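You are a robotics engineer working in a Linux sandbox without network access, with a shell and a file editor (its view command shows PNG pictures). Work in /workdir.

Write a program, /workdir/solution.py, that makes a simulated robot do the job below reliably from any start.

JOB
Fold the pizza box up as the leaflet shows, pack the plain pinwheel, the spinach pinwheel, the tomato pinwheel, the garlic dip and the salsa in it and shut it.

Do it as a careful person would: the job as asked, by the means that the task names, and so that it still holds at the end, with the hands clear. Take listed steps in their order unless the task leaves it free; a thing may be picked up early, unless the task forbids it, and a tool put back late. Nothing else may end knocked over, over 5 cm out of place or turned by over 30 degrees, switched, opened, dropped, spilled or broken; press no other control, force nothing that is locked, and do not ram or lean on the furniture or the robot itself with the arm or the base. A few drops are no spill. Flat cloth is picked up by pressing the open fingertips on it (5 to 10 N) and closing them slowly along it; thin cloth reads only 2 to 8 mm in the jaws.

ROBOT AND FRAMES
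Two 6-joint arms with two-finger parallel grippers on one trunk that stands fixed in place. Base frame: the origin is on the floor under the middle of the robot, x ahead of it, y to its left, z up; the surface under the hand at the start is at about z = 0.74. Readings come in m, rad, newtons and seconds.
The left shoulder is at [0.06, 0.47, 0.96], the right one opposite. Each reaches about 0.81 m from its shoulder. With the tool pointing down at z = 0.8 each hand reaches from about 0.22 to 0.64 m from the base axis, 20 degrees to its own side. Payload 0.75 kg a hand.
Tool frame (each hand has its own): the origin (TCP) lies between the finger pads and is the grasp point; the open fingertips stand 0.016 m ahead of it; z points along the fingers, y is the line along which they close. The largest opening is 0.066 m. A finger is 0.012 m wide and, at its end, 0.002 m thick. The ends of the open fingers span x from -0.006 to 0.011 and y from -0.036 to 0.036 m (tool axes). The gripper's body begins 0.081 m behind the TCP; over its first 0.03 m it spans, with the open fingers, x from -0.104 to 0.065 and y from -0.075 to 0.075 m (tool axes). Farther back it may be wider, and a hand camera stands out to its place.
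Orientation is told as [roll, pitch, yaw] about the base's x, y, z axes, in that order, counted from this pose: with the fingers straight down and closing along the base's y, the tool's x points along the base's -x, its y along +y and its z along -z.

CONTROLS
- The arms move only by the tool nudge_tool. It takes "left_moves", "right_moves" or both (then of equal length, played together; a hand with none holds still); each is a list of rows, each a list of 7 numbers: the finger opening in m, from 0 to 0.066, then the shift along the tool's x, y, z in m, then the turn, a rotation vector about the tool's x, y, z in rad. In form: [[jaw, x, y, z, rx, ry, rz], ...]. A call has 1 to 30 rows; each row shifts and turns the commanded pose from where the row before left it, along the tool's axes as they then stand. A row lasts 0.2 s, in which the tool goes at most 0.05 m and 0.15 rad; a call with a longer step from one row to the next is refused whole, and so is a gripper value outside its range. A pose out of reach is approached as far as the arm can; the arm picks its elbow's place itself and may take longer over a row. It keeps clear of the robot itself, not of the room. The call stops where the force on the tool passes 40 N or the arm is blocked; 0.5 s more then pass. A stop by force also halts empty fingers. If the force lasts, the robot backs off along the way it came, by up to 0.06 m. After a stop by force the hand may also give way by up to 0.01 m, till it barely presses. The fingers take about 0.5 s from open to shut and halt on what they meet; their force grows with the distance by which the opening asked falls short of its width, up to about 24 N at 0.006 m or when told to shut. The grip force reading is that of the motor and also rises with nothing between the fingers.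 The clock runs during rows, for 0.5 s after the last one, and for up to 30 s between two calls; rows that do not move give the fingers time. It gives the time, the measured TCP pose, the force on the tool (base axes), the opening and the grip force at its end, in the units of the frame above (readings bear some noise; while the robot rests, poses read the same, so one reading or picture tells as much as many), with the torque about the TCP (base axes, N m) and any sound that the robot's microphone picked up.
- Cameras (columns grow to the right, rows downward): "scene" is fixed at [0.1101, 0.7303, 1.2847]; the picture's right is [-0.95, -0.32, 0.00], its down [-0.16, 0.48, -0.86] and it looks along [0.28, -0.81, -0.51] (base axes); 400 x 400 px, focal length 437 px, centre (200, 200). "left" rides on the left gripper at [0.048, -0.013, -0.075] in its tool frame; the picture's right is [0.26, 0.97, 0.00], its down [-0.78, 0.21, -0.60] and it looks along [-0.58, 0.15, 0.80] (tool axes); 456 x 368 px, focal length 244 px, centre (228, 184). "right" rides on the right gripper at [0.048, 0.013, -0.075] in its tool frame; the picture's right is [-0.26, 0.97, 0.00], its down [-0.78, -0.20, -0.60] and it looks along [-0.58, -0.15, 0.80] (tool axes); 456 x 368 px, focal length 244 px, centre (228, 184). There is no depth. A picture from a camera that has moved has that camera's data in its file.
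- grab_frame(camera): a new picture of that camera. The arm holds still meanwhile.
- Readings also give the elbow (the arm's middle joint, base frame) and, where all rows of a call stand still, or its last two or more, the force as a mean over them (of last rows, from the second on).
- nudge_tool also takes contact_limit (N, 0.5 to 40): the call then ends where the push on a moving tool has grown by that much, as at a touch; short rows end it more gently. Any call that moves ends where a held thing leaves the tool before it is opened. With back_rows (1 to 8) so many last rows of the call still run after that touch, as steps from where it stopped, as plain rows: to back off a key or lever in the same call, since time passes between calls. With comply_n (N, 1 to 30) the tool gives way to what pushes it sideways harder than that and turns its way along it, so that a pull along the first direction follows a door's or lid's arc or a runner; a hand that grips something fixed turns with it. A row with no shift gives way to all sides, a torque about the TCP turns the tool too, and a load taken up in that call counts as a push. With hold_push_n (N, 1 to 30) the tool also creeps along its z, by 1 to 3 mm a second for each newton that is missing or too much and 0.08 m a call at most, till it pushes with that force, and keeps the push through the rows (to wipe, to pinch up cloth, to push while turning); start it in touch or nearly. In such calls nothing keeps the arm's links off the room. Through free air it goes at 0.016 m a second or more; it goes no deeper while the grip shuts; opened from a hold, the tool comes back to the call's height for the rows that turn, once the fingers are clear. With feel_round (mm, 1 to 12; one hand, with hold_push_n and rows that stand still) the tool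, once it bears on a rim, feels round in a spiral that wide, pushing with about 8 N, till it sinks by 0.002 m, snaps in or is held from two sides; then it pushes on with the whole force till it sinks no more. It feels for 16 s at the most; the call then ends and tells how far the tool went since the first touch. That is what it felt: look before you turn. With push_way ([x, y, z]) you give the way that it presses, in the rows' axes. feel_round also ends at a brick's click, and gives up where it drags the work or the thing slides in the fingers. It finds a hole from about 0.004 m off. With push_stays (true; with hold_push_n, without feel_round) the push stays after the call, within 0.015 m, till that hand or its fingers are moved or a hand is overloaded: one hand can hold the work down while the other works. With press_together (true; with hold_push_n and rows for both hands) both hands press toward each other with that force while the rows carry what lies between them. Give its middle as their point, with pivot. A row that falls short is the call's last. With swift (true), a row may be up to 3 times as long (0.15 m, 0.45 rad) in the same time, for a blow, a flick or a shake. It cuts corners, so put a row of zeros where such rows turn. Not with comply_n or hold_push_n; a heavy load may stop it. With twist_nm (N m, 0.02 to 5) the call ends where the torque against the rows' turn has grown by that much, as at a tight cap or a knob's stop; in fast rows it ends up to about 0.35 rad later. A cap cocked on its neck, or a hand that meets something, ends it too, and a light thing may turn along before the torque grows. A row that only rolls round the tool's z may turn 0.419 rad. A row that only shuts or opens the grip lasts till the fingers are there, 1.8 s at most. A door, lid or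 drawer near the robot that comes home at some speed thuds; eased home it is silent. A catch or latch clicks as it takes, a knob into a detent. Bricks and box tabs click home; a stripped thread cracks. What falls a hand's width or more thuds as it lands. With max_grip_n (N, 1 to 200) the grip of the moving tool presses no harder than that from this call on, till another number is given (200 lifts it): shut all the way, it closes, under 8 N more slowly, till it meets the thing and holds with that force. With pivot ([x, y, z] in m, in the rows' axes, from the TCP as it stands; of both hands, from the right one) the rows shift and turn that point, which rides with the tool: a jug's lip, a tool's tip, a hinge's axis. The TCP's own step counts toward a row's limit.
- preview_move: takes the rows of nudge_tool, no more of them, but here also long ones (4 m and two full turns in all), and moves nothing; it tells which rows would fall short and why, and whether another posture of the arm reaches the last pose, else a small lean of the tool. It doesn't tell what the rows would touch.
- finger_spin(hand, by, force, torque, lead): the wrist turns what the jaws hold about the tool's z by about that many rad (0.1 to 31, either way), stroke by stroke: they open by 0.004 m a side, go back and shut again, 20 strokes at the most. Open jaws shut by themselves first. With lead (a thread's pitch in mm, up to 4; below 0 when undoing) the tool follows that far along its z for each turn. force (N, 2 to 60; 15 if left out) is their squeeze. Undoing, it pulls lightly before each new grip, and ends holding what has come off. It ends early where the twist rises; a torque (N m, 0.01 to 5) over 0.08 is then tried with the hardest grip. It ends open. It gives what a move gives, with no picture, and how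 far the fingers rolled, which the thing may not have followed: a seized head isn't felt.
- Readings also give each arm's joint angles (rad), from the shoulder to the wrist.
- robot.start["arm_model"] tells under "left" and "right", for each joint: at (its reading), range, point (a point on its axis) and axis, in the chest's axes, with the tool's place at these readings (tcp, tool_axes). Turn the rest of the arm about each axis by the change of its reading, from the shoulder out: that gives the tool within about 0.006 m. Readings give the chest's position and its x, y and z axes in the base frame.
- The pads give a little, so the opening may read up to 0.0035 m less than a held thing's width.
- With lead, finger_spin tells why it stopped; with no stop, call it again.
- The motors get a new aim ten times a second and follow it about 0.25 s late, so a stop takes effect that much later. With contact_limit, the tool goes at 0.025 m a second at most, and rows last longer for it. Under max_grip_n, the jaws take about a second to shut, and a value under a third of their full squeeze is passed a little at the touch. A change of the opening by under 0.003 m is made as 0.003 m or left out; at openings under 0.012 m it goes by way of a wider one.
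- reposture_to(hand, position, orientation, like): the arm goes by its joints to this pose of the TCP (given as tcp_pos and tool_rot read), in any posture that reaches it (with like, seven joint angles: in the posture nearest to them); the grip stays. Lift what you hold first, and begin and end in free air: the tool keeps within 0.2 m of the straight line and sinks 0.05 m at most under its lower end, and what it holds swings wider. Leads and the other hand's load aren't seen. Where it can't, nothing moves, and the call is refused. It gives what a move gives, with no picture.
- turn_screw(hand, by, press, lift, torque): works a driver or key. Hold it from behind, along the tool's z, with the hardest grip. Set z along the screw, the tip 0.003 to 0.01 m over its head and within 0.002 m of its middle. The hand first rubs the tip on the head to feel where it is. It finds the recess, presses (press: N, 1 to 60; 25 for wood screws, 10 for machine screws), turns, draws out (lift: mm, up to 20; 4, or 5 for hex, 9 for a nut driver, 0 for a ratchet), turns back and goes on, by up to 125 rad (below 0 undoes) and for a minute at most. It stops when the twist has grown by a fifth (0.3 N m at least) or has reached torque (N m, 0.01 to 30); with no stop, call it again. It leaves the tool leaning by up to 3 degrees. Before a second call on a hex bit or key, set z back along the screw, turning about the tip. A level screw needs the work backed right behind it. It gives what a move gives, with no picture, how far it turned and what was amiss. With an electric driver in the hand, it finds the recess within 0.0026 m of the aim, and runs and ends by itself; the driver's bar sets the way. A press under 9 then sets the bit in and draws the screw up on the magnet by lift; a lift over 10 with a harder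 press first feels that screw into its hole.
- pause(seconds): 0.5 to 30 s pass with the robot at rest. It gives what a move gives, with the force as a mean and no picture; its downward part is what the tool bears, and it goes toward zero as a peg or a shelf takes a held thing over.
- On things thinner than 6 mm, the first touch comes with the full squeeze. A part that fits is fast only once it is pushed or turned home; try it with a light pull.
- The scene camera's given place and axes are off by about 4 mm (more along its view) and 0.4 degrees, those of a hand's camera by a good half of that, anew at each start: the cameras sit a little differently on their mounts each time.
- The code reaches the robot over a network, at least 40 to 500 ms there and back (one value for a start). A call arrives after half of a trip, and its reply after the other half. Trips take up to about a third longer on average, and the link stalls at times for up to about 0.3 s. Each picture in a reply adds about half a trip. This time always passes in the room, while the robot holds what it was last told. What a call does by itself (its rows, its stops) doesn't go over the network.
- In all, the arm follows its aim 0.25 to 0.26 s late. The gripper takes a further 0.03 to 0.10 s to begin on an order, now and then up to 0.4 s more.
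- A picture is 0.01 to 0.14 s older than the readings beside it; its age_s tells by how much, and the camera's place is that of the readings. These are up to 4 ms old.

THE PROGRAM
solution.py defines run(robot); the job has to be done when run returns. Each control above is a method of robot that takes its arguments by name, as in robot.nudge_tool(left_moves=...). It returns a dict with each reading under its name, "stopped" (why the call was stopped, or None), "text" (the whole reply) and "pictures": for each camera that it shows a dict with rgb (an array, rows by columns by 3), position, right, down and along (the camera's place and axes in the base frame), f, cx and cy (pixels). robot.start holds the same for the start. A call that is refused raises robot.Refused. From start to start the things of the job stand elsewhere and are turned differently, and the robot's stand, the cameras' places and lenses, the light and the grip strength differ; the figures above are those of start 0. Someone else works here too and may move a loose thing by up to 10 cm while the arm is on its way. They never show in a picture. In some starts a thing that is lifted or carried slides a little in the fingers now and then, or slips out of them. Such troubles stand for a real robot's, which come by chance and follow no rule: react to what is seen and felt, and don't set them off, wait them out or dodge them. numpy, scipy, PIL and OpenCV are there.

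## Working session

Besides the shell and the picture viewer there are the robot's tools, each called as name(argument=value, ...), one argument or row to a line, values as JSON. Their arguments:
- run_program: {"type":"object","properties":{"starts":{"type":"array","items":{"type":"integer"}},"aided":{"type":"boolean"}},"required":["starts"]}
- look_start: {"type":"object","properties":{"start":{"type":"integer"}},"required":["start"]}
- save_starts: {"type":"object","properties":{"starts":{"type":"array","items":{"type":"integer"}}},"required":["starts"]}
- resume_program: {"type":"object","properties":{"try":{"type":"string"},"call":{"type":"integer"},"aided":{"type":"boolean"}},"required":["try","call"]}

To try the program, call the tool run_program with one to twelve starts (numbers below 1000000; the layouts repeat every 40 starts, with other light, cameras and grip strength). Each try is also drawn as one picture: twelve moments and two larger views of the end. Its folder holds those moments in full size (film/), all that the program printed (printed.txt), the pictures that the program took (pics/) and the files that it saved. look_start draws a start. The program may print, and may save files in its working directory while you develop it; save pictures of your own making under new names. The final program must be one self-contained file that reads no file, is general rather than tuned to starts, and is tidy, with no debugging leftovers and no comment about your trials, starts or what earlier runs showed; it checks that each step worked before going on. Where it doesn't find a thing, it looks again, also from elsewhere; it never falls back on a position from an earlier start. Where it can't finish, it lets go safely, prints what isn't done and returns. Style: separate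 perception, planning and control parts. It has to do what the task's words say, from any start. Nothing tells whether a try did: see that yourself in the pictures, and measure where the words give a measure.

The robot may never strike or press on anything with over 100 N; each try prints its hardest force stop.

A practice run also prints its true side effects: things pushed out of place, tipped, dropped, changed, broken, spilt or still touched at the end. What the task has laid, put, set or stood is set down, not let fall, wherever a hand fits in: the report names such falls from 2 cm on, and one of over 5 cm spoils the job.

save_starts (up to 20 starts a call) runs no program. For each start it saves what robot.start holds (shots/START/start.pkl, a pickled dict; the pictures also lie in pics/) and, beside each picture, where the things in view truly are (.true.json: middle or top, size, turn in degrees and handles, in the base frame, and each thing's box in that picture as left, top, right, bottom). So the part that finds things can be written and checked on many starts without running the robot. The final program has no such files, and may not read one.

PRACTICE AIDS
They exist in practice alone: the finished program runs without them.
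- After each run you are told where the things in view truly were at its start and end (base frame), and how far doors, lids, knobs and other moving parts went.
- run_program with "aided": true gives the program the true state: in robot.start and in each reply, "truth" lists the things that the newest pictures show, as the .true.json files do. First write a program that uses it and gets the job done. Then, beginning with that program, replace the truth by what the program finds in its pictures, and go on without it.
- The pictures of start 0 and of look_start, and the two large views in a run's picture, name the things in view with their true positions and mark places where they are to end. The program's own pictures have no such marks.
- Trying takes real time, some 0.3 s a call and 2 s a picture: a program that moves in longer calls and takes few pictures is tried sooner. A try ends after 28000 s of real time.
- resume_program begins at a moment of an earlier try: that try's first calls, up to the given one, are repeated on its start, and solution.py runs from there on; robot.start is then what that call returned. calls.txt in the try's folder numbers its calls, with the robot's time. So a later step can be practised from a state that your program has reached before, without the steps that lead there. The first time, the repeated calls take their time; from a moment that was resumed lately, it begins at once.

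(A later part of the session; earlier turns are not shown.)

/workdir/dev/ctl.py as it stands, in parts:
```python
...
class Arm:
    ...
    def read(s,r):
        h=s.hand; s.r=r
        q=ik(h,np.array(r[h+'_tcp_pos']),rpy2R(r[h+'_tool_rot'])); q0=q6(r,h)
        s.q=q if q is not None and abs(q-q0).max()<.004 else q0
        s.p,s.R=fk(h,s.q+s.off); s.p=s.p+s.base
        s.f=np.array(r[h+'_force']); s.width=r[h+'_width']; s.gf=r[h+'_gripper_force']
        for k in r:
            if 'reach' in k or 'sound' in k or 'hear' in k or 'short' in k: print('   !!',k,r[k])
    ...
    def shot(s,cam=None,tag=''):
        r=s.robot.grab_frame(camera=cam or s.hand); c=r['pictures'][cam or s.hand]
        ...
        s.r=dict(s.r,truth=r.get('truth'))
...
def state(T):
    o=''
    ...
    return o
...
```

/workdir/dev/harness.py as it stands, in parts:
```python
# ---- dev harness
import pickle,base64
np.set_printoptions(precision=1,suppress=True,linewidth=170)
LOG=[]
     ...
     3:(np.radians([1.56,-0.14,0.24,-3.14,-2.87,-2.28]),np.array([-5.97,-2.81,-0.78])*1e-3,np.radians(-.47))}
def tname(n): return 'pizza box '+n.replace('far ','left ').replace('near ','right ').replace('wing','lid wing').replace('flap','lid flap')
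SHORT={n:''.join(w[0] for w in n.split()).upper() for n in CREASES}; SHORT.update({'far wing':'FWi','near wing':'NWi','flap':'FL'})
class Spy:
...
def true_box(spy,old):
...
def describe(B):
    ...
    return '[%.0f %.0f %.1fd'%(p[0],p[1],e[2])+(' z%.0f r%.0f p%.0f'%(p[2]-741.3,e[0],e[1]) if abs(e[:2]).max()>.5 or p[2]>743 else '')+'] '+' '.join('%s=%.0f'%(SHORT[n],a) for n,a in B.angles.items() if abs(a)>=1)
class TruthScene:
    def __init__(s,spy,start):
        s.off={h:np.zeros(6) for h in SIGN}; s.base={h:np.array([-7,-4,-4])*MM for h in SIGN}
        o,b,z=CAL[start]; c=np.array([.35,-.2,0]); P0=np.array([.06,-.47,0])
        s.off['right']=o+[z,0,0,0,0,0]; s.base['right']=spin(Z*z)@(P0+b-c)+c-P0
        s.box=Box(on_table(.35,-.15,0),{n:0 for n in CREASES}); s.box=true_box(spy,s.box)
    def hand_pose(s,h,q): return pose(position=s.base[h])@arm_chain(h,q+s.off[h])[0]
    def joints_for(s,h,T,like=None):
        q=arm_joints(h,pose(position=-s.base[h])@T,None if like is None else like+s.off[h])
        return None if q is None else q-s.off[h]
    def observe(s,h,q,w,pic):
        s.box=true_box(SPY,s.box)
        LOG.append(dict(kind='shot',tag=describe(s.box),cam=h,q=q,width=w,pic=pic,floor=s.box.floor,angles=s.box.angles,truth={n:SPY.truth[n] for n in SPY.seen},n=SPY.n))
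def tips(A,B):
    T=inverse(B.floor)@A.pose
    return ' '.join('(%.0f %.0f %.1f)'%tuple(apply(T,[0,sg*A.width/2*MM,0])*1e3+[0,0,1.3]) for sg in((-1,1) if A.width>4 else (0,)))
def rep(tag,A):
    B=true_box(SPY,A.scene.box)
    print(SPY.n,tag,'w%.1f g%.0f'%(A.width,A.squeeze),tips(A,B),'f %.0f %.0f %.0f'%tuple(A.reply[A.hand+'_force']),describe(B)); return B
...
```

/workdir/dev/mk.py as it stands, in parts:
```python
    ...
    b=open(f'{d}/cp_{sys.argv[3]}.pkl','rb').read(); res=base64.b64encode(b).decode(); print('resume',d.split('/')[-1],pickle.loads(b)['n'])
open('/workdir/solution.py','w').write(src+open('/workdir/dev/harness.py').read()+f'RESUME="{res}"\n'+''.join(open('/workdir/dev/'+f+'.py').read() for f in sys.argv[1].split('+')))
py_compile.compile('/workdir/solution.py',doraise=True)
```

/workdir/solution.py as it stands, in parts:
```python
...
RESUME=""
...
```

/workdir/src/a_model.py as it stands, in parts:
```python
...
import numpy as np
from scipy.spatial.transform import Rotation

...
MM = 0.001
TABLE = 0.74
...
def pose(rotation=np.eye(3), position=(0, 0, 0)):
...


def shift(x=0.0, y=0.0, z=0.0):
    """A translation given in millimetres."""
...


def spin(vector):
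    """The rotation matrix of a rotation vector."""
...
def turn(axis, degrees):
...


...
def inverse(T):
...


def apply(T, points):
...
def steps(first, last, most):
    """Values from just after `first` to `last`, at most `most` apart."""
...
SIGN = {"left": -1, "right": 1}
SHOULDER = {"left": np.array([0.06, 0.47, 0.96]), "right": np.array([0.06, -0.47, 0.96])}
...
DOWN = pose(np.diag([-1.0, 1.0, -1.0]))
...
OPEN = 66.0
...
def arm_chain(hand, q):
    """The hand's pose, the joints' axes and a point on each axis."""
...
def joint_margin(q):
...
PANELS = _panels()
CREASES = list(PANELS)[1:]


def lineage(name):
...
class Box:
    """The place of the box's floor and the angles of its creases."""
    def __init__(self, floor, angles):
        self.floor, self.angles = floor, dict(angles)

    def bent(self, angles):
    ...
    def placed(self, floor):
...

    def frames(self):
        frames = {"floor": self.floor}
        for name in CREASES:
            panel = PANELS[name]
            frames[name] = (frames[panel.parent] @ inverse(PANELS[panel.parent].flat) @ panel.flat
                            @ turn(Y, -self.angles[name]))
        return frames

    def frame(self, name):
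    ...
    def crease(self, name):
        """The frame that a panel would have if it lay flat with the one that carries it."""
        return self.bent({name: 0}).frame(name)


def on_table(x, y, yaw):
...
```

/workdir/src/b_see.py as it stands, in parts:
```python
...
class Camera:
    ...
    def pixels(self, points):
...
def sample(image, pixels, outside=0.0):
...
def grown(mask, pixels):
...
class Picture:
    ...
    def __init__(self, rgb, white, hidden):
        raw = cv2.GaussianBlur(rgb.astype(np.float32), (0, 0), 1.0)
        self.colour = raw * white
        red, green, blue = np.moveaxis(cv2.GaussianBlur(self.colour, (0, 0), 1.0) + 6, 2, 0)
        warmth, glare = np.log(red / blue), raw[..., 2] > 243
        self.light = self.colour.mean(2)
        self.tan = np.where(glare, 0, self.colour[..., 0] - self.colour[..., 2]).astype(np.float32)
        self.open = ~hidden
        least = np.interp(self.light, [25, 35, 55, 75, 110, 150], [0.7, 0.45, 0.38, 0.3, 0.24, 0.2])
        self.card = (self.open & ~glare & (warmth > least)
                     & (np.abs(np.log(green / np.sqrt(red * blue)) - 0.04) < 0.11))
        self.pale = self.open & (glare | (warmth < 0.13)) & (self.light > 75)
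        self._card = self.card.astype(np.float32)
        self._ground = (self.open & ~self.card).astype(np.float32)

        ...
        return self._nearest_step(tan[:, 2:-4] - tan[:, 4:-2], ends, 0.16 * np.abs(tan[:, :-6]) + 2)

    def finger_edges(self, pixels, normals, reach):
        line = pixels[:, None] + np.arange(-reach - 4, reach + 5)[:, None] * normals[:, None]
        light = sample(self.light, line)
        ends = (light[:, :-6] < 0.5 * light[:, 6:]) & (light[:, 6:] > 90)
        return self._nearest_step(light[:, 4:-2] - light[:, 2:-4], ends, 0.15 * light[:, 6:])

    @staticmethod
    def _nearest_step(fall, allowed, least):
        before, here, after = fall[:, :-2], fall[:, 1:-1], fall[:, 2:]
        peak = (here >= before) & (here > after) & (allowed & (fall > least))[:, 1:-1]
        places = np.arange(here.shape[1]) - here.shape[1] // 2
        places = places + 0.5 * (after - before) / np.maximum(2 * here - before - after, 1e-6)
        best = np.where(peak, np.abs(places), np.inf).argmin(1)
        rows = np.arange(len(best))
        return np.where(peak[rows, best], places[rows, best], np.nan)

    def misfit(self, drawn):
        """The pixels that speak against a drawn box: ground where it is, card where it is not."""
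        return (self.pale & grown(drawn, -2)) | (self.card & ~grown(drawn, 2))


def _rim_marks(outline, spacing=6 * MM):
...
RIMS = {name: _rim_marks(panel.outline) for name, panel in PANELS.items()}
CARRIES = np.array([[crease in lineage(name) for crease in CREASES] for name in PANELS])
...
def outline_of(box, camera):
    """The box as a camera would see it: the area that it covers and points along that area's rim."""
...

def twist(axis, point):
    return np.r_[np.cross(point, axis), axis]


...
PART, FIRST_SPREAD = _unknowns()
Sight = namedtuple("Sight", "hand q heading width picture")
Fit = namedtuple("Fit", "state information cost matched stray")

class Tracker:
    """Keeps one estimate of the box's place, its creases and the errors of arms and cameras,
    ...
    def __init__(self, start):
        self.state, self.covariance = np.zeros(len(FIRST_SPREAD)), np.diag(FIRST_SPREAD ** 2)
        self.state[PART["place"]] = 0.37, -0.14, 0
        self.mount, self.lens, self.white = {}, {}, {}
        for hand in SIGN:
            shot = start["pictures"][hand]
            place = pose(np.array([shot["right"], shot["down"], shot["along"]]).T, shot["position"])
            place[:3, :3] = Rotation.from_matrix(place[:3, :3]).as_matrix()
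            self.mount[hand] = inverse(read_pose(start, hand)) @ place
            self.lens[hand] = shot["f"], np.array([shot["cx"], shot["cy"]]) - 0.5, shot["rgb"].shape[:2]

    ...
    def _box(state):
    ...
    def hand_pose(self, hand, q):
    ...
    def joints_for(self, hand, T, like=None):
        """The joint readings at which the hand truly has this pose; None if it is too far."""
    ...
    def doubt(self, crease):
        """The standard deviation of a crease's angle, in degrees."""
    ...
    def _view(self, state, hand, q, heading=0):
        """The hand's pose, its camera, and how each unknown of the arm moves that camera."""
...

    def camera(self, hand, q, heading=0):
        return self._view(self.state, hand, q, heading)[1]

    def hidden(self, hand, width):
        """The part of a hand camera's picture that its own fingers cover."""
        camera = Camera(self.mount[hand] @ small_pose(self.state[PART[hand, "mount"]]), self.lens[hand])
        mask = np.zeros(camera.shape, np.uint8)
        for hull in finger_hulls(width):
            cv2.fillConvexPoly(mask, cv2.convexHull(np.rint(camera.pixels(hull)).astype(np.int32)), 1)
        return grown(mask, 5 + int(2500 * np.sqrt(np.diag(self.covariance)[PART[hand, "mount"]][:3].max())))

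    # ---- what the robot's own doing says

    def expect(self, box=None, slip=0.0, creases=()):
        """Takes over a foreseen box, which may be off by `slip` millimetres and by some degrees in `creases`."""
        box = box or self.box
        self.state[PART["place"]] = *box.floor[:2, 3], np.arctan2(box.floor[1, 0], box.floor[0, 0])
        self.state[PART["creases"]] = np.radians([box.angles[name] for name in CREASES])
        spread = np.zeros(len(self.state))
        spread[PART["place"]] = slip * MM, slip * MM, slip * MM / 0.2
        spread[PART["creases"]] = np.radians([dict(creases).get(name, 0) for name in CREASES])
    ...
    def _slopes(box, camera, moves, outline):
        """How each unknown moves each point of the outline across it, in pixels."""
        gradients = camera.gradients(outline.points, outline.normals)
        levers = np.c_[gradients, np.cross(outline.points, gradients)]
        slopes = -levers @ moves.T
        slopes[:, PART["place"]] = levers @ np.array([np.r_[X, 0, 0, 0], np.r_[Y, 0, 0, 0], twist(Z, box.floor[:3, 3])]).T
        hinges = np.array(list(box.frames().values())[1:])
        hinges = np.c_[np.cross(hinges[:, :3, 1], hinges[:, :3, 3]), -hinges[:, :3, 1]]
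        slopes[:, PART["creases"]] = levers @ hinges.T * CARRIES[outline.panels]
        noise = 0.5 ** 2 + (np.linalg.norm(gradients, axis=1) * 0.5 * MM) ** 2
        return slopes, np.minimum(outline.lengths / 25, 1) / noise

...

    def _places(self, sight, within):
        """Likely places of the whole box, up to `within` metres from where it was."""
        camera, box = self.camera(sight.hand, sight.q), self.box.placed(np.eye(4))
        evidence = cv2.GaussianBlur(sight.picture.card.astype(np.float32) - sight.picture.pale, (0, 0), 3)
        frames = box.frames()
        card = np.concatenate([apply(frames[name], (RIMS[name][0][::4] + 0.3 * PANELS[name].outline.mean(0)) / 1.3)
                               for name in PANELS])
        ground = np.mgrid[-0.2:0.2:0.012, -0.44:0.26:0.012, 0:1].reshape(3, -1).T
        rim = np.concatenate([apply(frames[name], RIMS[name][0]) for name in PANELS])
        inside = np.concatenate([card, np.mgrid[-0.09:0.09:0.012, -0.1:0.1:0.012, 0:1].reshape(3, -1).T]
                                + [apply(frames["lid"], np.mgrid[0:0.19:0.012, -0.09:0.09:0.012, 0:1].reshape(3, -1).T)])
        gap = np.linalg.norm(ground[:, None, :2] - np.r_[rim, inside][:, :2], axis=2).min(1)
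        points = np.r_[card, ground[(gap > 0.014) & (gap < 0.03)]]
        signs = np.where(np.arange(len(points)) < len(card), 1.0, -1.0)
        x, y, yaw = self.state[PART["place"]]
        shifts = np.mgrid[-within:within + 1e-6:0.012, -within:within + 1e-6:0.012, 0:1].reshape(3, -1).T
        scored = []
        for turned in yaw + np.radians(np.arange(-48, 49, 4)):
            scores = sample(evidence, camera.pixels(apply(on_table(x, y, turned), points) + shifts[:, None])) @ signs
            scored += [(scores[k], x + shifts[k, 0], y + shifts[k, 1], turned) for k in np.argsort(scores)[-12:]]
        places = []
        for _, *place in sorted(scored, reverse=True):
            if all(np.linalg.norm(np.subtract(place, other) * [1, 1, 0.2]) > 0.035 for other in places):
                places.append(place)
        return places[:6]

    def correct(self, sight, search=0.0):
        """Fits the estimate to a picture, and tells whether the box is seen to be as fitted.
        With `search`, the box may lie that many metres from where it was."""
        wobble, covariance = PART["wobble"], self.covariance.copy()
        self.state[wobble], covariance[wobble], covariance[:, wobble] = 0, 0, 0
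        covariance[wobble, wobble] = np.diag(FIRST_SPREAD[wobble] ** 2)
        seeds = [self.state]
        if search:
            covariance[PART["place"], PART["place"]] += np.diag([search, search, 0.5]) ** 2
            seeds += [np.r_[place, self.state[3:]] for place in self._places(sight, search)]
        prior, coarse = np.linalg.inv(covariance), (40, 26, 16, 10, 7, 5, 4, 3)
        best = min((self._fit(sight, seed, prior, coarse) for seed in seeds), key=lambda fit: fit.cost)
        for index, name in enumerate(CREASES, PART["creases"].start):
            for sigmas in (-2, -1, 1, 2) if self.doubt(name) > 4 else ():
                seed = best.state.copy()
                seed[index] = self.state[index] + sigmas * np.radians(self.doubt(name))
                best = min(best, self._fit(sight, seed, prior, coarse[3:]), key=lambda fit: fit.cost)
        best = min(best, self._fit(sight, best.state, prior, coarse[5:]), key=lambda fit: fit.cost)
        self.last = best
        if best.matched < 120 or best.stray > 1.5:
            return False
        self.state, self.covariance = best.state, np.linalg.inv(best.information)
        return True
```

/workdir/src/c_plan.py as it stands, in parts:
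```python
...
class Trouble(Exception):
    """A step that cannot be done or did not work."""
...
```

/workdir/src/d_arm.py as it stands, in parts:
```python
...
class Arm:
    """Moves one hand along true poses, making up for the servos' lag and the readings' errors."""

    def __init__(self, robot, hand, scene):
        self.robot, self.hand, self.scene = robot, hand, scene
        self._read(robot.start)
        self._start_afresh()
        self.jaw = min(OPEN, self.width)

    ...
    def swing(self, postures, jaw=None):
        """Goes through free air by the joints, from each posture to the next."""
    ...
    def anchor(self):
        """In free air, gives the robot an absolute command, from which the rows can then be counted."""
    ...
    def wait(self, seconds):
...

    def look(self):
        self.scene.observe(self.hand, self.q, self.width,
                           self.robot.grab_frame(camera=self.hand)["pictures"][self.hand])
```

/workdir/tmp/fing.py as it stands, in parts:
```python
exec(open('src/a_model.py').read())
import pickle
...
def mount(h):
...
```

View /workdir/tmp/m.png

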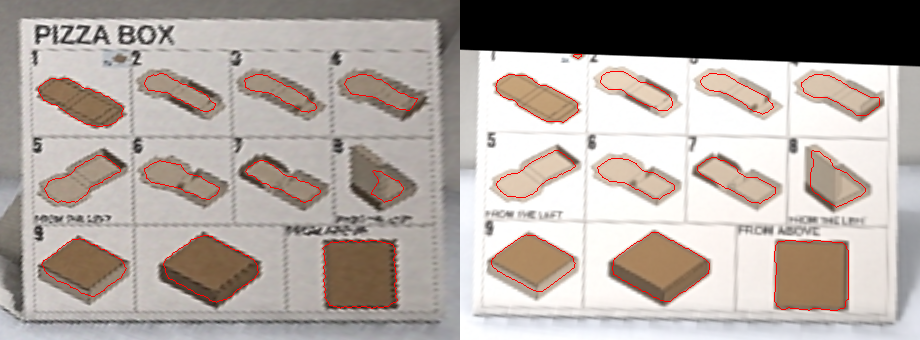

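```bash
cd /workdir && python3 - <<'E'
s=open('src/b_see.py').read()
a=s.index('    def _places(self'); b=s.index('    def correct(self')
s=s[:a]+'''    def _places(self, sight, within):
        """Likely places of the whole box, up to `within` metres from where it was."""
        frames = self.box.placed(np.eye(4)).frames()
        card = np.concatenate([apply(frames[name], (RIMS[name][0][::4] + 0.3 * PANELS[name].outline.mean(0)) / 1.3)
                               for name in PANELS])
        filled = np.concatenate([apply(frames[name], k * RIMS[name][0] + (1 - k) * PANELS[name].outline.mean(0))
                                 for name in PANELS for k in (0.2, 0.4, 0.6, 0.8, 1)])
        ground = np.mgrid[-0.2:0.2:0.012, -0.44:0.26:0.012, 0:1].reshape(3, -1).T
        gap = np.linalg.norm(ground[:, None, :2] - filled[:, :2], axis=2).min(1)
        x, y, yaw = self.state[PART["place"]]
        offsets = np.arange(-within, within + 1e-6, 0.012)
        evidence = sight.picture.card.astype(np.float32) - sight.picture.pale
        places = likely_places([(self.camera(sight.hand, sight.q), evidence)], card, ground[(gap > 0.014) & (gap < 0.03)],
                               x + offsets, y + offsets, yaw + np.radians(np.arange(-48, 49, 4)))
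        return [place for _, place in places]

'''+s[b:]
s=s.replace('''def twist(axis, point):''','''def likely_places(views, on, off, xs, ys, yaws):
    """The best few places (score, (x, y, yaw)) on the table for a pattern of points, in views of
    (camera, evidence): the evidence is to be high at the points `on` and low at those `off`."""
    points = np.r_[on, off]
    signs = np.r_[np.full(len(on), 0.5 / len(on)), np.full(len(off), -0.5 / len(off))]
    shifts = np.stack(np.meshgrid(xs, ys, [0]), -1).reshape(-1, 3)
    views = [(camera, cv2.GaussianBlur(evidence.astype(np.float32), (0, 0), 2)) for camera, evidence in views]
    scored, places = [], []
    for yaw in yaws:
        moved = apply(on_table(0, 0, yaw), points) + shifts[:, None]
        scores = sum(sample(evidence, camera.pixels(moved)) @ signs for camera, evidence in views)
        scored += [(scores[k], (*shifts[k, :2], yaw)) for k in np.argsort(scores)[-12:]]
    for score, place in sorted(scored, reverse=True):
        if all(np.linalg.norm(np.subtract(place, other) * [1, 1, 0.2]) > 0.035 for _, other in places):
            places.append((score, place))
    return places[:6]


def best_place(views, on, off, xs, ys, yaws):
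    """The best place of a pattern, sought first on the given grid and then on a finer one."""
    score, place = likely_places(views, on, off, xs, ys, yaws)[0]
    fine = [middle + (grid[1] - grid[0]) * np.linspace(-1.25, 1.25, 11) for middle, grid in zip(place, (xs, ys, yaws))]
    score, place = likely_places(views, on, off, *fine)[0]
    return score, on_table(*place)


def find_leaflet(views):
    """The pose of the leaflet's board, told by its rows of brown drawings; None if it is not seen."""
    drawings = np.array([(0, y, z) for y in (-150, -50, 50, 150) for z in (140, 225)]
                        + [(0, 145, 53), (0, 19, 51), (0, -129, 46)], float)

    def round_drawings(offsets):
        return apply(LEAFLET_LEAN, (drawings[:, None] + offsets).reshape(-1, 3) * MM)

    score, place = best_place([(camera, picture.card.astype(np.float32) - picture.pale) for camera, picture in views],
                              round_drawings([(0, 0, 0), (0, 16, 0), (0, -16, 0), (0, 0, 9), (0, 0, -9)]),
                              round_drawings([(0, 52, 0), (0, -52, 0), (0, 0, 43), (0, 40, 30), (0, -40, 30)]),
                              np.arange(0.44, 0.9, 0.012), np.arange(-0.55, 0.2, 0.012), np.radians(np.arange(-42, 43, 6)))
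    return place @ LEAFLET_LEAN if score > 0.4 else None


def find_tray(views):
    """The pose of the black tray, told by its rim; None if it is not seen."""
    def ring(margin):
        corners = np.array([(1, 1, 0), (-1, 1, 0), (-1, -1, 0), (1, -1, 0)]) * (TRAY / 2 + margin) + [0, 0, 8]
        return _rim_marks(corners * MM, 20 * MM)[0]

    score, place = best_place([(camera, picture.dark.astype(np.float32) - picture.light_ground) for camera, picture in views],
                              ring(-9), ring(11), np.arange(0.25, 0.7, 0.012), np.arange(-0.1, 0.5, 0.012),
                              np.radians(np.arange(-90, 90, 6)))
    return place if score > 0.45 else None


def find_clutter(camera, picture):
    """Outlines on the table of large, strongly coloured things that have no part in the job."""
    red, _, blue = np.moveaxis(picture.colour + 6, 2, 0)
    ground = np.mgrid[0.2:0.8:0.005, 0.1:0.8:0.005, TABLE + 0.03:1].transpose(1, 2, 3, 0)[:, :, 0]
    vivid = sample((picture.open & (red > 2.1 * blue) & (red > 70)).astype(np.float32), camera.pixels(ground)) > 0.5
    count, labels, sizes, _ = cv2.connectedComponentsWithStats(grown(grown(vivid, 1), -2).astype(np.uint8))
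    return [ground[labels == k, :2] for k in range(1, count) if sizes[k, cv2.CC_STAT_AREA] > 220]


def twist(axis, point):''',1)
s=s.replace('''        self._card = self.card''','''        bright = np.percentile(self.light[self.open], 85)
        self.dark = self.open & ~self.card & (self.light < 0.5 * bright)
        self.light_ground = self.open & (self.card | (self.light > 0.58 * bright))
        self._card = self.card''',1)
s=s.replace('''    # ---- what the robot's own doing says
''','''    def doubt_at(self, hand, contacts, view=None):
        """By how many millimetres the hand may miss its place on the box, for contacts of (joints, panel).
        With `view`, what will be left of that after a picture taken with those joint angles."""
        box, covariance = self.box, self._with_fresh_wobble()
        if view is not None:
            _, camera, moves = self._view(self.state, hand, view)
            outline = outline_of(box, camera)
            slopes, weights = self._slopes(box, camera, moves, outline)
            weights *= 0.5 * (sample(self._free_view(hand), outline.pixels) > 0.5)
            covariance = np.linalg.inv(np.linalg.inv(covariance) + slopes.T @ (slopes * weights[:, None]))
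        variance = 0
        for q, panel in contacts:
            T, _, moves = self._view(self.state, hand, q)
            moves[PART[hand, "mount"]] = moves[PART["wobble"]] = 0
            moves -= self._box_moves(box) * np.r_[np.ones(3), CARRIES[list(PANELS).index(panel)],
                                                  np.zeros(len(moves) - PART["creases"].stop)][:, None]
            shifts = moves[:, :3] + np.cross(moves[:, 3:], T[:3, 3])
            variance += np.trace(shifts.T @ covariance @ shifts) / len(contacts)
        return np.sqrt(variance) / MM

    def _free_view(self, hand):
        if hand not in self.free_views:
            self.free_views[hand] = (~self.hidden(hand, OPEN)).astype(np.float32)
        return self.free_views[hand]

    def _with_fresh_wobble(self):
        """The covariance for a new picture, whose own small error of pose has nothing to do with the last one's."""
        wobble, covariance = PART["wobble"], self.covariance.copy()
        self.state[wobble], covariance[wobble], covariance[:, wobble] = 0, 0, 0
        covariance[wobble, wobble] = np.diag(FIRST_SPREAD[wobble] ** 2)
        return covariance

    # ---- what the robot's own doing says
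''',1)
a=s.index('    @staticmethod\n    def _slopes('); b=s.index('        noise = 0.5')
s=s[:a]+'''    @staticmethod
    def _box_moves(box):
        """How each unknown of the box moves what hangs on it."""
        moves, hinges = np.zeros((len(FIRST_SPREAD), 6)), np.array(list(box.frames().values())[1:])
        moves[PART["place"]] = np.r_[X, 0, 0, 0], np.r_[Y, 0, 0, 0], twist(Z, box.floor[:3, 3])
        moves[PART["creases"]] = np.c_[np.cross(hinges[:, :3, 1], hinges[:, :3, 3]), -hinges[:, :3, 1]]
        return moves

    def _slopes(self, box, camera, moves, outline):
        """How each unknown moves each point of the outline across it, in pixels, and the points' weights."""
        gradients = camera.gradients(outline.points, outline.normals)
        slopes = np.c_[gradients, np.cross(outline.points, gradients)] @ (self._box_moves(box) - moves).T
        slopes[:, PART["creases"]] *= CARRIES[outline.panels]
'''+s[b:]
a=s.index('        wobble, covariance = PART["wobble"], self.covariance.copy()\n        self.state[wobble], covariance[wobble], covariance[:, wobble] = 0, 0, 0\n        covariance[wobble, wobble] = np.diag(FIRST_SPREAD[wobble] ** 2)\n        seeds'); b=s.index('        seeds = [self.state]')
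s=s[:a]+'        covariance = self._with_fresh_wobble()\n'+s[b:]
s=s.replace('self.mount, self.lens, self.white = {}, {}, {}','self.mount, self.lens, self.white, self.free_views = {}, {}, {}, {}')
s=s.replace('''        if best.matched < 120 or best.stray > 1.5:
            return False
        self.state, self.covariance = best.state, np.linalg.inv(best.information)
        return True''','''        if best.stray > 1.5:
            return DIFFERS
        if best.matched < 120:
            return UNCLEAR
        self.state, self.covariance = best.state, np.linalg.inv(best.information)
        return FITS''')
s=s.replace('Fit = namedtuple(','FITS, UNCLEAR, DIFFERS = "fits", "unclear", "differs"\nFit = namedtuple(')
s=s.replace('''    def camera(self, hand''','''    def arm(self, hand, q):
        """The hand's pose and the joints' places, quickly and to a few millimetres."""
        T, _, points = arm_chain(hand, q + self.state[PART[hand, "joints"]])
        base = self.state[PART[hand, "base"]][:3]
        T[:3, 3] += base
        return T, points + base

    def camera(self, hand''',1)
open('src/b_see.py','w').write(s)
s=open('src/a_model.py').read()
s+='''

# ---- the other things ----------------------------------------------------------------

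LEAFLET_LEAN, LEAFLET = turn(Y, 28.6), np.array([0, 415, 301])
TRAY = np.array([270, 170, 12])
'''
s=s.replace('''    def frames(self):
        frames = {"floor": self.floor}
        for name in CREASES:
            panel = PANELS[name]
            frames[name] = (frames[panel.parent] @ inverse(PANELS[panel.parent].flat) @ panel.flat
                            @ turn(Y, -self.angles[name]))
        return frames
''','''    def frames(self):
        if not self._frames:
            self._frames["floor"] = self.floor
            for name in CREASES:
                self._frames[name] = self._frames[PANELS[name].parent] @ HINGES[name] @ turn(Y, -self.angles[name])
        return self._frames
''').replace('self.floor, self.angles = floor, dict(angles)','self.floor, self.angles, self._frames = floor, dict(angles), {}')
s=s.replace('CREASES = list(PANELS)[1:]\n','CREASES = list(PANELS)[1:]\nHINGES = {name: inverse(PANELS[PANELS[name].parent].flat) @ PANELS[name].flat for name in CREASES}\n')
s=s.replace('return self.bent({name: 0}).frame(name)','return self.frame(PANELS[name].parent) @ HINGES[name]')
open('src/a_model.py','w').write(s)
s=open('src/d_arm.py').read()
a=s.index('    def look(self)')
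s=s[:a]+'''    def sight(self):
        rgb = self.robot.grab_frame(camera=self.hand)["pictures"][self.hand]["rgb"]
        return self.tracker.sight(self.hand, self.q, self.heading, self.width, rgb)
'''
s=s.replace('self.scene','self.tracker').replace('hand, scene):','hand, tracker):').replace('= robot, hand, scene','= robot, hand, tracker')
open('src/d_arm.py','w').write(s)
E
cat >> src/c_plan.py <<'E'


# ---- keeping clear -------------------------------------------------------------------

def block(frame, low, high, margin):
    """A solid between two corners (mm) of a frame, to be kept `margin` millimetres away from."""
    low, high = np.array(low, float), np.array(high, float)
    return inverse(frame @ shift(*(low + high) / 2)), np.abs(high - low) / 2 * MM, margin * MM


def beam(a, b, radius, margin):
    frame = pose(Rotation.align_vectors([b - a], [Z])[0].as_matrix(), a)
    return block(frame, (-radius, -radius, -radius), (radius, radius, np.linalg.norm(b - a) / MM + radius), margin)


class Solids:
    def __init__(self, blocks):
        self.to_local, self.halves, self.margins = (np.array(part) for part in zip(*blocks))

    def gap(self, points, radii):
        """How many millimetres a set of balls has to spare."""
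        local = points @ self.to_local[:, :3, :3].transpose(0, 2, 1) + self.to_local[:, None, :3, 3]
        beyond = np.abs(local) - self.halves[:, None]
        distance = np.linalg.norm(np.maximum(beyond, 0), axis=2) + np.minimum(beyond.max(2), 0)
        return (distance - radii - self.margins[:, None]).min() / MM


HAND_PARTS = [((-35, -75, -127), (35, 75, -97)), ((-104, -25, -150), (-35, 25, -100)), ((35, -30, -125), (62, 30, -90))]
HAND_POINTS = np.concatenate([
    np.stack(np.meshgrid(*[np.linspace(a, b, int((b - a) / 26) + 2) for a, b in zip(*part)]), -1).reshape(-1, 3)
    for part in HAND_PARTS]) * MM
FINGER_POINTS = np.array([(x, y, -back) for back, xs, ys in (
    (0, (-1.3, 8.2), (0, 3)), (15, (-7, 11), (1.5, 9)), (30, (-12, 14), (3, 15)), (50, (-19, 2, 17), (5, 22)),
    (75, (-25, -4, 17), (7, 28))) for x in xs for y in ys], float)
ROBOT = Solids([block(np.eye(4), (-200, -620, 770), (160, 620, 830), 22)]
               + [block(pose(position=shoulder), low, high, 22) for shoulder in SHOULDER.values()
                  for low, high in (((-100, -100, -130), (90, 100, -85)), ((-55, -55, -85), (55, 55, 30)))])


def arm_balls(T, joints, jaw):
    """Balls (middles, radii) that cover a hand, its wrist and its forearm; the fingers' come first."""
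    fingers = (FINGER_POINTS + [0, jaw / 2, 0]) * MM
    hand = apply(T, np.r_[fingers, fingers * [1, -1, 1], HAND_POINTS])
    links = np.r_[np.linspace(apply(T, (0, 0, -0.15)), joints[4], 3), np.linspace(joints[4], joints[2], 9)[1:]]
    return np.r_[hand, links], np.r_[np.zeros(len(hand)), np.full(len(links), 0.036)]


class Room:
    """What the arms must keep clear of, and ways and viewpoints that do so."""

    def __init__(self, tracker, arms):
        self.tracker, self.arms, self.random = tracker, arms, np.random.default_rng(0)
        self.things = {"unseen": [block(np.eye(4), (500, -900, 740), (900, 900, 1010), 0),
                                  block(np.eye(4), (150, -900, 740), (900, 900, 870), 0)]}

    def solids(self, hand, box=None, table=12, other=True):
        blocks = [block(np.eye(4), (-1000, -1500, 0), (1500, 1500, TABLE / MM), table)]
        blocks += [part for thing in self.things.values() for part in thing]
        for name, frame in box.frames().items() if box else ():
            outline = PANELS[name].outline / MM
            blocks.append(block(frame, outline.min(0), outline.max(0), 14))
        for arm in self.arms.values():
            if arm.hand != hand and other:
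                T, joints = self.tracker.arm(arm.hand, arm.q)
                blocks += [block(T, *part, 30) for part in HAND_PARTS]
                blocks += [block(T, (-20, -arm.jaw / 2 - 22, -97), (16, arm.jaw / 2 + 22, 0), 20),
                           beam(apply(T, (0, 0, -0.15)), joints[4], 36, 30), beam(joints[4], joints[2], 36, 30),
                           beam(joints[2], joints[1], 40, 30)]
        return Solids(blocks)

    def gap(self, hand, q, jaw, solids, fingers=True):
        """The millimetres that a posture has to spare; the joints' ends and a straight wrist count as well."""
        T, _, joints = arm_chain(hand, q)
        own = ROBOT.gap(*arm_balls(T, joints, jaw))
        points, radii = arm_balls(*self.tracker.arm(hand, q), jaw)
        first = 0 if fingers else 2 * len(FINGER_POINTS)
        return min(own, solids.gap(points[first:], radii[first:]),
                   (joint_margin(q) - 0.04) * 200, (q[4] - 0.22) * 200, (q[2] - 0.38) * 200)

    def trace(self, hand, way, like=None):
        """The joint angles along a way of steps; None if it leaves the arm's reach."""
        postures = []
        for step in way:
            like = self.tracker.joints_for(hand, step.pose, like)
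            if like is None:
                return None
            postures.append(like)
        return postures

    def spare(self, hand, way, like=None, box=None, other=False):
        """The millimetres that the arm has to spare along a way on which its fingers are at work."""
        postures, solids = self.trace(hand, way, like), self.solids(hand, box, 6, other)
        if postures is None:
            return -1000
        return min(self.gap(hand, q, 30 if step.jaw is None else step.jaw, solids, fingers=False)
                   for q, step in zip(postures, way))

    def route(self, hand, goal, jaw):
        """Postures that lead through free air from where the arm is to the goal."""
        start, solids = self.arms[hand].aim_q, self.solids(hand, self.tracker.box)
        nodes = [start, goal] + [q for end in (start, goal) for q in self._ways_out(hand, end)]
        ends = [(q, min(0, self.gap(hand, q, jaw, solids)) - 1.5) for q in (start, goal)]

        def free(a, b):
            for k in sorted(steps(0, 1, 0.014 / max(travel(a, b), 1e-6)), key=lambda k: abs(k - 0.5)):
                q = a + k * (b - a)
                allowed = min(least * max(0, 1 - travel(q, end) / 0.12) for end, least in ends)
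                if self.gap(hand, q, jaw, solids) < allowed - 0.5:
                    return False
            return True

        known = {}
        for _ in range(5):
            lengths = np.array([[travel(a, b) + 0.1 * np.abs(a - b).max() + 0.02 for b in nodes] for a in nodes])
            while True:
                for pair in (pair for pair, ok in known.items() if not ok):
                    lengths[pair] = lengths[pair[::-1]] = np.inf
                before = dijkstra(lengths, indices=1, return_predecessors=True)[1]
                if before[0] < 0:
                    break
                path = [0]
                while path[-1] != 1:
                    path.append(before[path[-1]])
                for pair in zip(path, path[1:]):
                    if pair not in known:
                        known[pair] = free(nodes[pair[0]], nodes[pair[1]])
                    if not known[pair]:
                        break
                else:
                    return [nodes[k] for k in path[1:]]
            tries = (start + self.random.random(6) * (goal - start) + self.random.normal([0, -0.3, 0, 0, 0, 0], 0.35)
                     for _ in range(400))
            nodes += itertools.islice((q for q in tries if self.gap(hand, q, jaw, solids) > 8), 10)
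        raise Trouble(f"the {hand} hand finds no free way")

    def _ways_out(self, hand, q):
        T = self.tracker.hand_pose(hand, q)
        poses = [T @ shift(z=-40), T @ shift(z=-90), shift(z=50) @ T, shift(z=130) @ T]
        postures = [self.tracker.joints_for(hand, place, q) for place in poses]
        return [q for q in postures + [q - [0, 0.25, 0, 0, 0, 0], q - [0, 0.6, -0.1, 0, 0, 0]] if q is not None]

    def viewpoints(self, hand, target, like, distances, spread=50, count=40):
        """Free postures, turned up to `spread` degrees from the pose `like`, that show the target above the fingers."""
        solids, found = self.solids(hand, self.tracker.box), []
        focal, centre, _ = self.tracker.lens[hand]
        for _ in range(count * 15):
            turned = self.random.uniform(-1, 1, 3) * np.radians(spread) * [0.8, 0.8, 1.4]
            place = pose(like[:3, :3] @ spin(turned)) @ self.tracker.mount[hand]
            ray = place[:3, :3] @ np.r_[(self.random.uniform((180, 75), (290, 125)) - centre) / focal, 1]
            place[:3, 3] = target - ray / np.linalg.norm(ray) * self.random.uniform(*distances)
            q = self.tracker.joints_for(hand, place @ inverse(self.tracker.mount[hand]))
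            if q is not None and ray[2] < -0.3 and self.gap(hand, q, OPEN, solids) > 6:
                found.append(q)
            if len(found) == count:
                break
        return found


def travel(a, b):
    """About how far the hand's parts go between two postures, in metres."""
    return np.abs(a - b) @ [0.5, 0.5, 0.4, 0.2, 0.2, 0.1]
E
sed -i 's/^from scipy.spatial.transform/from scipy.sparse.csgraph import dijkstra\nfrom scipy.spatial.transform/' src/a_model.py
cat > src/e_work.py <<'E'


class Workplace:
    """Both arms with what is known about the room: goes to places and looks at things."""

    def __init__(self, robot):
        self.tracker = Tracker(robot.start)
        self.arms = {hand: Arm(robot, hand, self.tracker) for hand in SIGN}
        self.left, self.right = self.arms["left"], self.arms["right"]
        self.room = Room(self.tracker, self.arms)
        self.tray = None

    @property
    def box(self):
        return self.tracker.box

    def go(self, arm, goal, jaw=OPEN):
        """Through free air to a pose or a posture."""
        q = goal if np.ndim(goal) == 1 else self.tracker.joints_for(arm.hand, goal)
        if q is None:
            raise Trouble(f"the {arm.hand} hand cannot reach")
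        arm.anchor()
        if not arm.swing(self.room.route(arm.hand, q, max(jaw, arm.jaw)), jaw):
            raise Trouble(f"the {arm.hand} arm was stopped on its way")

    def park(self, arm):
        self.go(arm, pose(position=(0.27, -0.44 * SIGN[arm.hand], 1.02)) @ DOWN)

    def look(self, arm, search=0.0):
        sight = arm.sight()
        verdict = self.tracker.correct(sight, search)
        self.view = self.tracker.camera(arm.hand, arm.q, arm.heading), sight.picture
        return verdict

    def look_at(self, arm, target, distances, like=DOWN, spread=30):
        """Takes the nearest of some viewpoints of a place."""
        views = self.room.viewpoints(arm.hand, np.asarray(target), like, distances, spread, 8)
        views = views or self.room.viewpoints(arm.hand, np.asarray(target), like, (0.15, 0.55), 80, 4)
        if not views:
            raise Trouble(f"the {arm.hand} hand finds nowhere to look from")
        self.go(arm, min(views, key=lambda q: travel(q, arm.q)))

    def find_box(self, arm, within=0.13):
        """Looks for the box from high up, wherever it has got to."""
        for attempt in range(6):
            self.look_at(arm, apply(self.box.floor, (0, self.room.random.uniform(-0.08, 0.05), 0)), (0.34, 0.46),
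                         spread=20 + 10 * attempt)
            if self.look(arm, within) == FITS and self.tracker.last.matched > 300:
                return
        raise Trouble("the box is not to be seen")

    def study(self, arm, contacts, within, distances=(0.14, 0.3), tries=5):
        """Looks at the box till the hand knows its places on it, given as (pose, panel), to so many millimetres."""
        touches = [(self.tracker.joints_for(arm.hand, T), panel) for T, panel in contacts]
        touches = [(arm.q if q is None else q, panel) for q, panel in touches]
        for attempt in range(tries):
            views = [q for T, _ in contacts for q in self.room.viewpoints(
                arm.hand, T[:3, 3], T, distances, 45 + 10 * attempt, 50 // len(contacts))]
            if not views:
                continue
            self.go(arm, min(views, key=lambda q: np.log(self.tracker.doubt_at(arm.hand, touches, q))
                             + 0.25 * travel(q, arm.q)))
            verdict = self.look(arm)
            if verdict == DIFFERS and self.look(arm, 0.05) != FITS:
                self.find_box(arm)
            elif verdict == FITS and self.tracker.doubt_at(arm.hand, touches) < within:
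                return

    def survey(self):
        """Finds the blank and what stands round it, and learns the errors of both arms on the blank's outline."""
        right, left = self.right, self.left
        for arm in (right, left):
            arm.anchor()
        self.park(left)
        self.find_box(right, 0.2)
        self.room.things["unseen"] = [block(np.eye(4), (500, -900, 740), (900, 900, 1010), 0),
                                      block(np.eye(4), (150, 0, 740), (900, 900, 870), 0)]
        self._learn_arm(right, [(u, v) for u in (-120, 120) for v in (-260, -120, 100)], 3)
        leaflet = self._find(right, find_leaflet, (0.66, -0.2, 0.84), turn(Y, -50) @ DOWN, "leaflet")
        self.room.things["leaflet"] = [block(leaflet, -LEAFLET / 2 * [0, 1, 0], LEAFLET * [0, 0.5, 1] + [150, 0, 0], 14)]
        self.room.things["unseen"] = [block(np.eye(4), (150, 0, 740), (900, 900, 870), 0)]
        self._learn_arm(right, [(u, v) for u in (-120, 120) for v in (-260, -120, 100)], 4)
        self.park(right)
        self.find_box(left, 0.03)
        self._learn_arm(left, [(u, 150) for u in (-100, 0, 100)], 2)
        self.tray = self._find(left, find_tray, (0.44, 0.2, TABLE), DOWN, "tray")
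        self.room.things["tray"] = [block(self.tray, -TRAY / 2 * [1, 1, 0], TRAY / 2 + [0, 0, 19], 8)]
        self.look_at(left, (0.43, 0.42, TABLE), (0.36, 0.46))
        self.look(left)
        self.room.things["clutter"] = [block(np.eye(4), (*spots.min(0) / MM, 740), (*spots.max(0) / MM, 855), 10)
                                       for spots in find_clutter(*self.view)]
        del self.room.things["unseen"]
        self._learn_arm(left, [(u, 150) for u in (-100, 0, 100)], 4)

    def _learn_arm(self, arm, spots, looks):
        contacts = []
        for (u, v), (lean, roll) in zip(itertools.cycle(spots), itertools.product((-25, 25), (-100, 0, 100))):
            place = apply(self.box.floor, np.array([u, v, 0]) * MM)
            contacts.append((leaning(arm.hand, place, 20) @ turn(X, lean) @ turn(Z, roll), "floor"))
        self.study(arm, [(T, panel) for T, panel in contacts if self.tracker.joints_for(arm.hand, T) is not None]
                   or contacts, 0, (0.14, 0.36), looks)

    def _find(self, arm, finder, where, like, name):
        views = []
        for attempt in range(6):
            self.look_at(arm, where + self.room.random.normal(0, 0.02 * attempt, 3) * [1, 1, 0], (0.34, 0.48), like)
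            self.look(arm)
            views.append(self.view)
            found = finder(views[-3:]) if len(views) > 1 else None
            if found is not None:
                return found
        raise Trouble(f"the {name} is not to be seen")
E
cat >> src/c_plan.py <<'E'


def leaning(hand, place, lean):
    """The hand over a place, its back leaning toward its shoulder and its camera on that side."""
    away = place - SHOULDER[hand]
    return pose(position=place) @ turn(Z, np.degrees(np.arctan2(away[1], away[0]))) @ turn(Y, -lean) @ DOWN
E
python3 - <<'E'
s=open('/workdir/dev/harness.py').read()
a=s.index('CAL={'); b=s.index('def tname'); s=s[:a]+s[b:]
a=s.index('class TruthScene'); b=s.index('def tips(')
s=s[:a]+s[b:s.index('def rep(')]+'''TRUE=[Box(on_table(.35,-.15,0),{n:0 for n in CREASES})]
def truth():
    if SPY.truth: TRUE[0]=true_box(SPY,TRUE[0])
    return TRUE[0]
def rep(tag,A):
    B=truth()
    print(SPY.n,tag,A.hand[0],'w%.1f g%.0f'%(A.width,A.squeeze),tips(A,B if SPY.truth else A.tracker.box),describe(B) if SPY.truth else ''); return B
def snap(cam='scene',tag=''):
    LOG.append(dict(kind='shot',tag=tag,cam=cam,pic=SPY.grab_frame(camera=cam)['pictures'][cam]))
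def checkpoint(name,W):
    W.right.wait(.5)
    st=dict(n=SPY.n,truth=SPY.truth,true=TRUE[0],tracker={k:v for k,v in W.tracker.__dict__.items() if k not in('last','free_views')},things=W.room.things,
            W={k:v for k,v in W.__dict__.items() if k not in('tracker','arms','left','right','room','view')},
            arms={h:{k:v for k,v in a.__dict__.items() if k not in('robot','tracker','reply')} for h,a in W.arms.items()})
    pickle.dump(plain(st),open(f'cp_{name}.pkl','wb')); print('checkpoint',name,SPY.n,'t=%.0f'%SPY.t)
def plain(o):
    if isinstance(o,Box): return ('Box',o.floor,o.angles)
    if isinstance(o,dict): return {k:plain(v) for k,v in o.items()}
    return o
def unplain(o):
    if isinstance(o,tuple) and len(o)==3 and isinstance(o[0],str) and o[0]=='Box': return Box(*o[1:])
    if isinstance(o,dict): return {k:unplain(v) for k,v in o.items()}
    return o
def begin(robot,make):
    global SPY
    st=unplain(pickle.loads(base64.b64decode(RESUME))) if RESUME else None
    SPY=Spy(robot,st['n'] if st else 0); W=make(SPY)
    if st:
        SPY.truth={**st['truth'],**SPY.truth}; TRUE[0]=st['true']
        W.tracker.__dict__.update(st['tracker']); W.room.things=st['things']; W.__dict__.update(st['W'])
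        for h,a in W.arms.items(): a.__dict__.update(st['arms'][h])
    return W
def savelog(): pickle.dump(LOG,open('log.pkl','wb'))
_play=Arm._play
def play(s,rows,**o):
    m=min(joint_margin(r[0]) for r in rows)
    if m<.02: print('   LIMIT',np.degrees(min((r[0] for r in rows),key=joint_margin)))
    ok=_play(s,rows,**o); LOG.append(dict(kind='move',hand=s.hand,n=SPY.n,q=s.q,aim=s.aim_q,heading=s.heading,trim=s.trim.copy(),push=s.push,rows=len(rows),err=(s.pose-s.aim)[:3,3]*1e3,f=s.reply[s.hand+'_force'])); return ok
Arm._play=play
_sight=Tracker.sight
def sight(s,*a): SPY.shot=a; return _sight(s,*a)
Tracker.sight=sight
_correct=Tracker.correct
QUIET=[False]
def correct(s,si,search=0.):
    x,P=s.state.copy(),s.covariance.copy(); t=time.process_time(); v=_correct(s,si,search); t=time.process_time()-t; B=truth(); E=s._box(s.last.state)
    d=inverse(B.floor)@E.floor
    bad=' '.join('%s=%.0f%+.0f~%.0f'%(SHORT[n],B.angles[n],E.angles[n]-B.angles[n],s.doubt(n)) for n in CREASES if abs(E.angles[n]-B.angles[n])>2.5)
    tag='%s %s m%.0f s%.1f'%(si.hand[0],v,s.last.matched,s.last.stray)+(' err %.0f %.0f %.1fd %s'%(*(E.floor-B.floor)[:2,3]*1e3,np.degrees(np.arctan2(d[1,0],d[0,0])),bad) if SPY.truth else ' '+describe(E))
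    if not QUIET[0] or v!=FITS: print(SPY.n,'  #%d'%sum(l['kind']=='shot' for l in LOG),tag)
    LOG.append(dict(kind='shot',tag=tag,cam=si.hand,args=SPY.shot[:4],pic=dict(rgb=SPY.shot[4]),x=x,P=P.astype('f8'),search=search,fit=s.last.state,white=s.white[si.hand],mount=s.mount[si.hand],floor=B.floor,angles=B.angles,n=SPY.n,cpu=t,
                    truth={n:SPY.truth[n] for n in SPY.seen if 'pizza' not in n}))
    return v
Tracker.correct=correct
'''
s=s.replace('import pickle,base64','import pickle,base64,time')
open('/workdir/dev/harness.py','w').write(s)
E
cat > dev/h1.py <<'E'
def run(robot):
    W=begin(robot,Workplace)
    try:
        QUIET[0]=False
        W.survey()
        print('leaflet',inverse(W.room.things['leaflet'][0][0])[:3,3]*1e3,'tray',W.tray[:2,3]*1e3,'clutter',[(inverse(b[0])[:2,3]*1e3,b[1][:2]*2e3) for b in W.room.things['clutter']])
        for h in SIGN: print(h,*[(np.degrees if k in('joints','flex','play') else lambda v:np.r_[v[:3]*1e3,np.degrees(v[3:])])(W.tracker.state[PART[h,k]]) for k in('joints','flex','play','base','mount')])
        checkpoint('s',W)
    finally: savelog()
E
python3 dev/mk.py h1
```

```text
(no output)
```

run_program(
  starts=[9],
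  aided=true,
)

```text
start 9: the program ran to its end; ended at 93 s after 45 calls; force stops 0; side effects: none; picture: runs/041_start9/film.png
truly, at the start (base frame, m): pizza box middle [0.393, -0.234, 0.741], turned 164.0 degrees; plain pinwheel middle [0.582, 0.172, 0.754], turned -85.0 degrees; pizza box inside top [0.393, -0.235, 0.743], turned 164.0 degrees; spinach pinwheel middle [0.497, 0.165, 0.754], turned -15.0 degrees; tomato pinwheel middle [0.413, 0.157, 0.754], turned 55.0 degrees; garlic dip middle [0.549, 0.087, 0.754], turned 95.0 degrees; salsa middle [0.46, 0.079, 0.754], turned 95.0 degrees; black serving tray middle [0.501, 0.124, 0.746], turned 95.0 degrees; pizza box right front ear middle [0.311, -0.079, 0.741], turned to -0.0 degrees (shut 90.0, open 0.0); pizza box inner wall middle [0.442, -0.059, 0.741], turned to 0.0 degrees (shut 90.0, open 0.0); pizza box right side middle [0.277, -0.201, 0.741], turned to 0.0 degrees (shut 90.0, open 0.0); pizza box wall top middle [0.435, -0.085, 0.741], turned to -0.0 degrees (shut 90.0, open 0.0); pizza box front wall middle [0.427, -0.112, 0.741], turned to -0.0 degrees (shut 90.0, open 0.0); small orange t-shirt middle [0.472, 0.368, 0.772], its own corners (two of the hem, then the upper outer ends) [[0.551, 0.373, 0.741], [0.479, 0.365, 0.741], [0.423, 0.467, 0.741], [0.527, 0.291, 0.741]], the middle of its top edge [0.388, 0.391, 0.745], 20% lying open; pizza box right back ear middle [0.243, -0.323, 0.741], turned to 0.0 degrees (shut 90.0, open 0.0); pizza box back wall middle [0.36, -0.355, 0.741], turned to -0.0 degrees (shut 90.0, open 0.0)
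truly, at the end (base frame, m): pizza box middle [0.393, -0.234, 0.741], turned 164.0 degrees; plain pinwheel middle [0.582, 0.172, 0.754], turned -85.0 degrees; pizza box inside top [0.393, -0.235, 0.743], turned 164.0 degrees; spinach pinwheel middle [0.497, 0.165, 0.754], turned -15.0 degrees; tomato pinwheel middle [0.413, 0.157, 0.754], turned 55.0 degrees; garlic dip middle [0.549, 0.087, 0.754], turned 95.0 degrees; salsa middle [0.46, 0.079, 0.754], turned 95.0 degrees; pizza box right front ear middle [0.311, -0.079, 0.741], turned to -0.0 degrees (shut 90.0, open 0.0); pizza box wall top middle [0.435, -0.085, 0.741], turned to -0.0 degrees (shut 90.0, open 0.0); pizza box inner wall middle [0.442, -0.059, 0.741], turned to 0.0 degrees (shut 90.0, open 0.0); pizza box front wall middle [0.427, -0.112, 0.741], turned to -0.0 degrees (shut 90.0, open 0.0); pizza box right side middle [0.277, -0.201, 0.741], turned to 0.0 degrees (shut 90.0, open 0.0); pizza box left front ear middle [0.544, -0.143, 0.741], turned to -0.0 degrees (shut 90.0, open 0.0); black serving tray middle [0.501, 0.124, 0.746], turned 95.0 degrees; pizza box right lid wing middle [0.219, -0.445, 0.741], turned to 0.0 degrees (shut 90.0, open 0.0); pizza box left side middle [0.51, -0.266, 0.741], turned to 0.0 degrees (shut 90.0, open 0.0)
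truly, parts that move: pizza box right front ear turns from 90 (shut) to 0 (open) degrees: -0 at the start, -0 to -0 on the way, -0 at the end; pizza box inner wall turns from 90 (shut) to 0 (open) degrees: 0 at the start, 0 to 0 on the way, 0 at the end; pizza box right side turns from 90 (shut) to 0 (open) degrees: 0 at the start, 0 to 0 on the way, 0 at the end; pizza box wall top turns from 90 (shut) to 0 (open) degrees: -0 at the start, -0 to -0 on the way, -0 at the end; pizza box front wall turns from 90 (shut) to 0 (open) degrees: -0 at the start, -0 to -0 on the way, -0 at the end; pizza box right back ear turns from 90 (shut) to 0 (open) degrees: 0 at the start, 0 to 0 on the way, 0 at the end; pizza box back wall turns from 90 (shut) to 0 (open) degrees: -0 at the start, -0 to -0 on the way, -0 at the end; pizza box left front ear turns from 90 (shut) to 0 (open) degrees: -0 at the start, -0 to -0 on the way, -0 at the end
5   #0 r fits m669 s0.1 err 12 10 2.6d 
7   #1 r fits m475 s0.4 err 5 4 0.1d 
9   #2 r fits m373 s0.0 err 4 4 0.2d 
11   #3 r fits m492 s0.4 err 4 4 0.2d 
13   #4 r unclear m84 s0.0 err 4 4 0.4d 
15   #5 r fits m241 s0.0 err 4 4 0.7d 
17   #6 r fits m698 s0.3 err 5 4 0.6d 
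19   #7 r fits m719 s0.4 err 3 6 0.9d 
21   #8 r fits m473 s0.5 err 3 6 0.9d 
23   #9 r fits m307 s0.7 err 3 6 0.9d 
26   #10 l fits m486 s0.1 err 5 3 1.7d 
28   #11 l fits m472 s0.1 err -5 -3 0.1d 
30   #12 l fits m672 s0.0 err -6 -4 -0.4d 
32   #13 l unclear m98 s0.0 err -6 -4 -0.8d 
34   #14 l unclear m9 s0.0 err -6 -4 -0.8d 
36   #15 l unclear m0 s0.0 err -6 -4 -0.8d 
38   #16 l fits m508 s0.5 err -6 -4 -0.4d 
40   #17 l fits m610 s0.3 err -6 -4 -0.4d 
42   #18 l fits m394 s1.1 err -6 -4 -0.5d 
44   #19 l fits m448 s0.6 err -5 -4 -0.5d 
leaflet [ 874.5 -176.8  837.5] tray [499. 119.] clutter [(array([467.5, 355. ]), array([165., 180.]))]
left [-0.3  0.1 -0.3  2.6  0.4 -5. ] [ 0.  -0.  -0.  -0.2 -0.1  0. ] [-0.  0. -0. -0.  0. -0.] [ 0.2  0.3 -1.7 -0.   0.1  0. ] [ 0.7 -1.5  2.8 -0.  -0.   0.1]
right [ 0.3 -0.1 -0.1  1.  -1.1  2.1] [ 0.  -0.1 -0.   0.6 -0.  -0. ] [ 0.  -0.  -0.   0.1  0.1 -0. ] [-0.3 -0.2 -2.6  0.1  0.2  0. ] [ 0.4 -1.5 -5.7 -0.2  0.2  0.2]
checkpoint s 45 t=93
```

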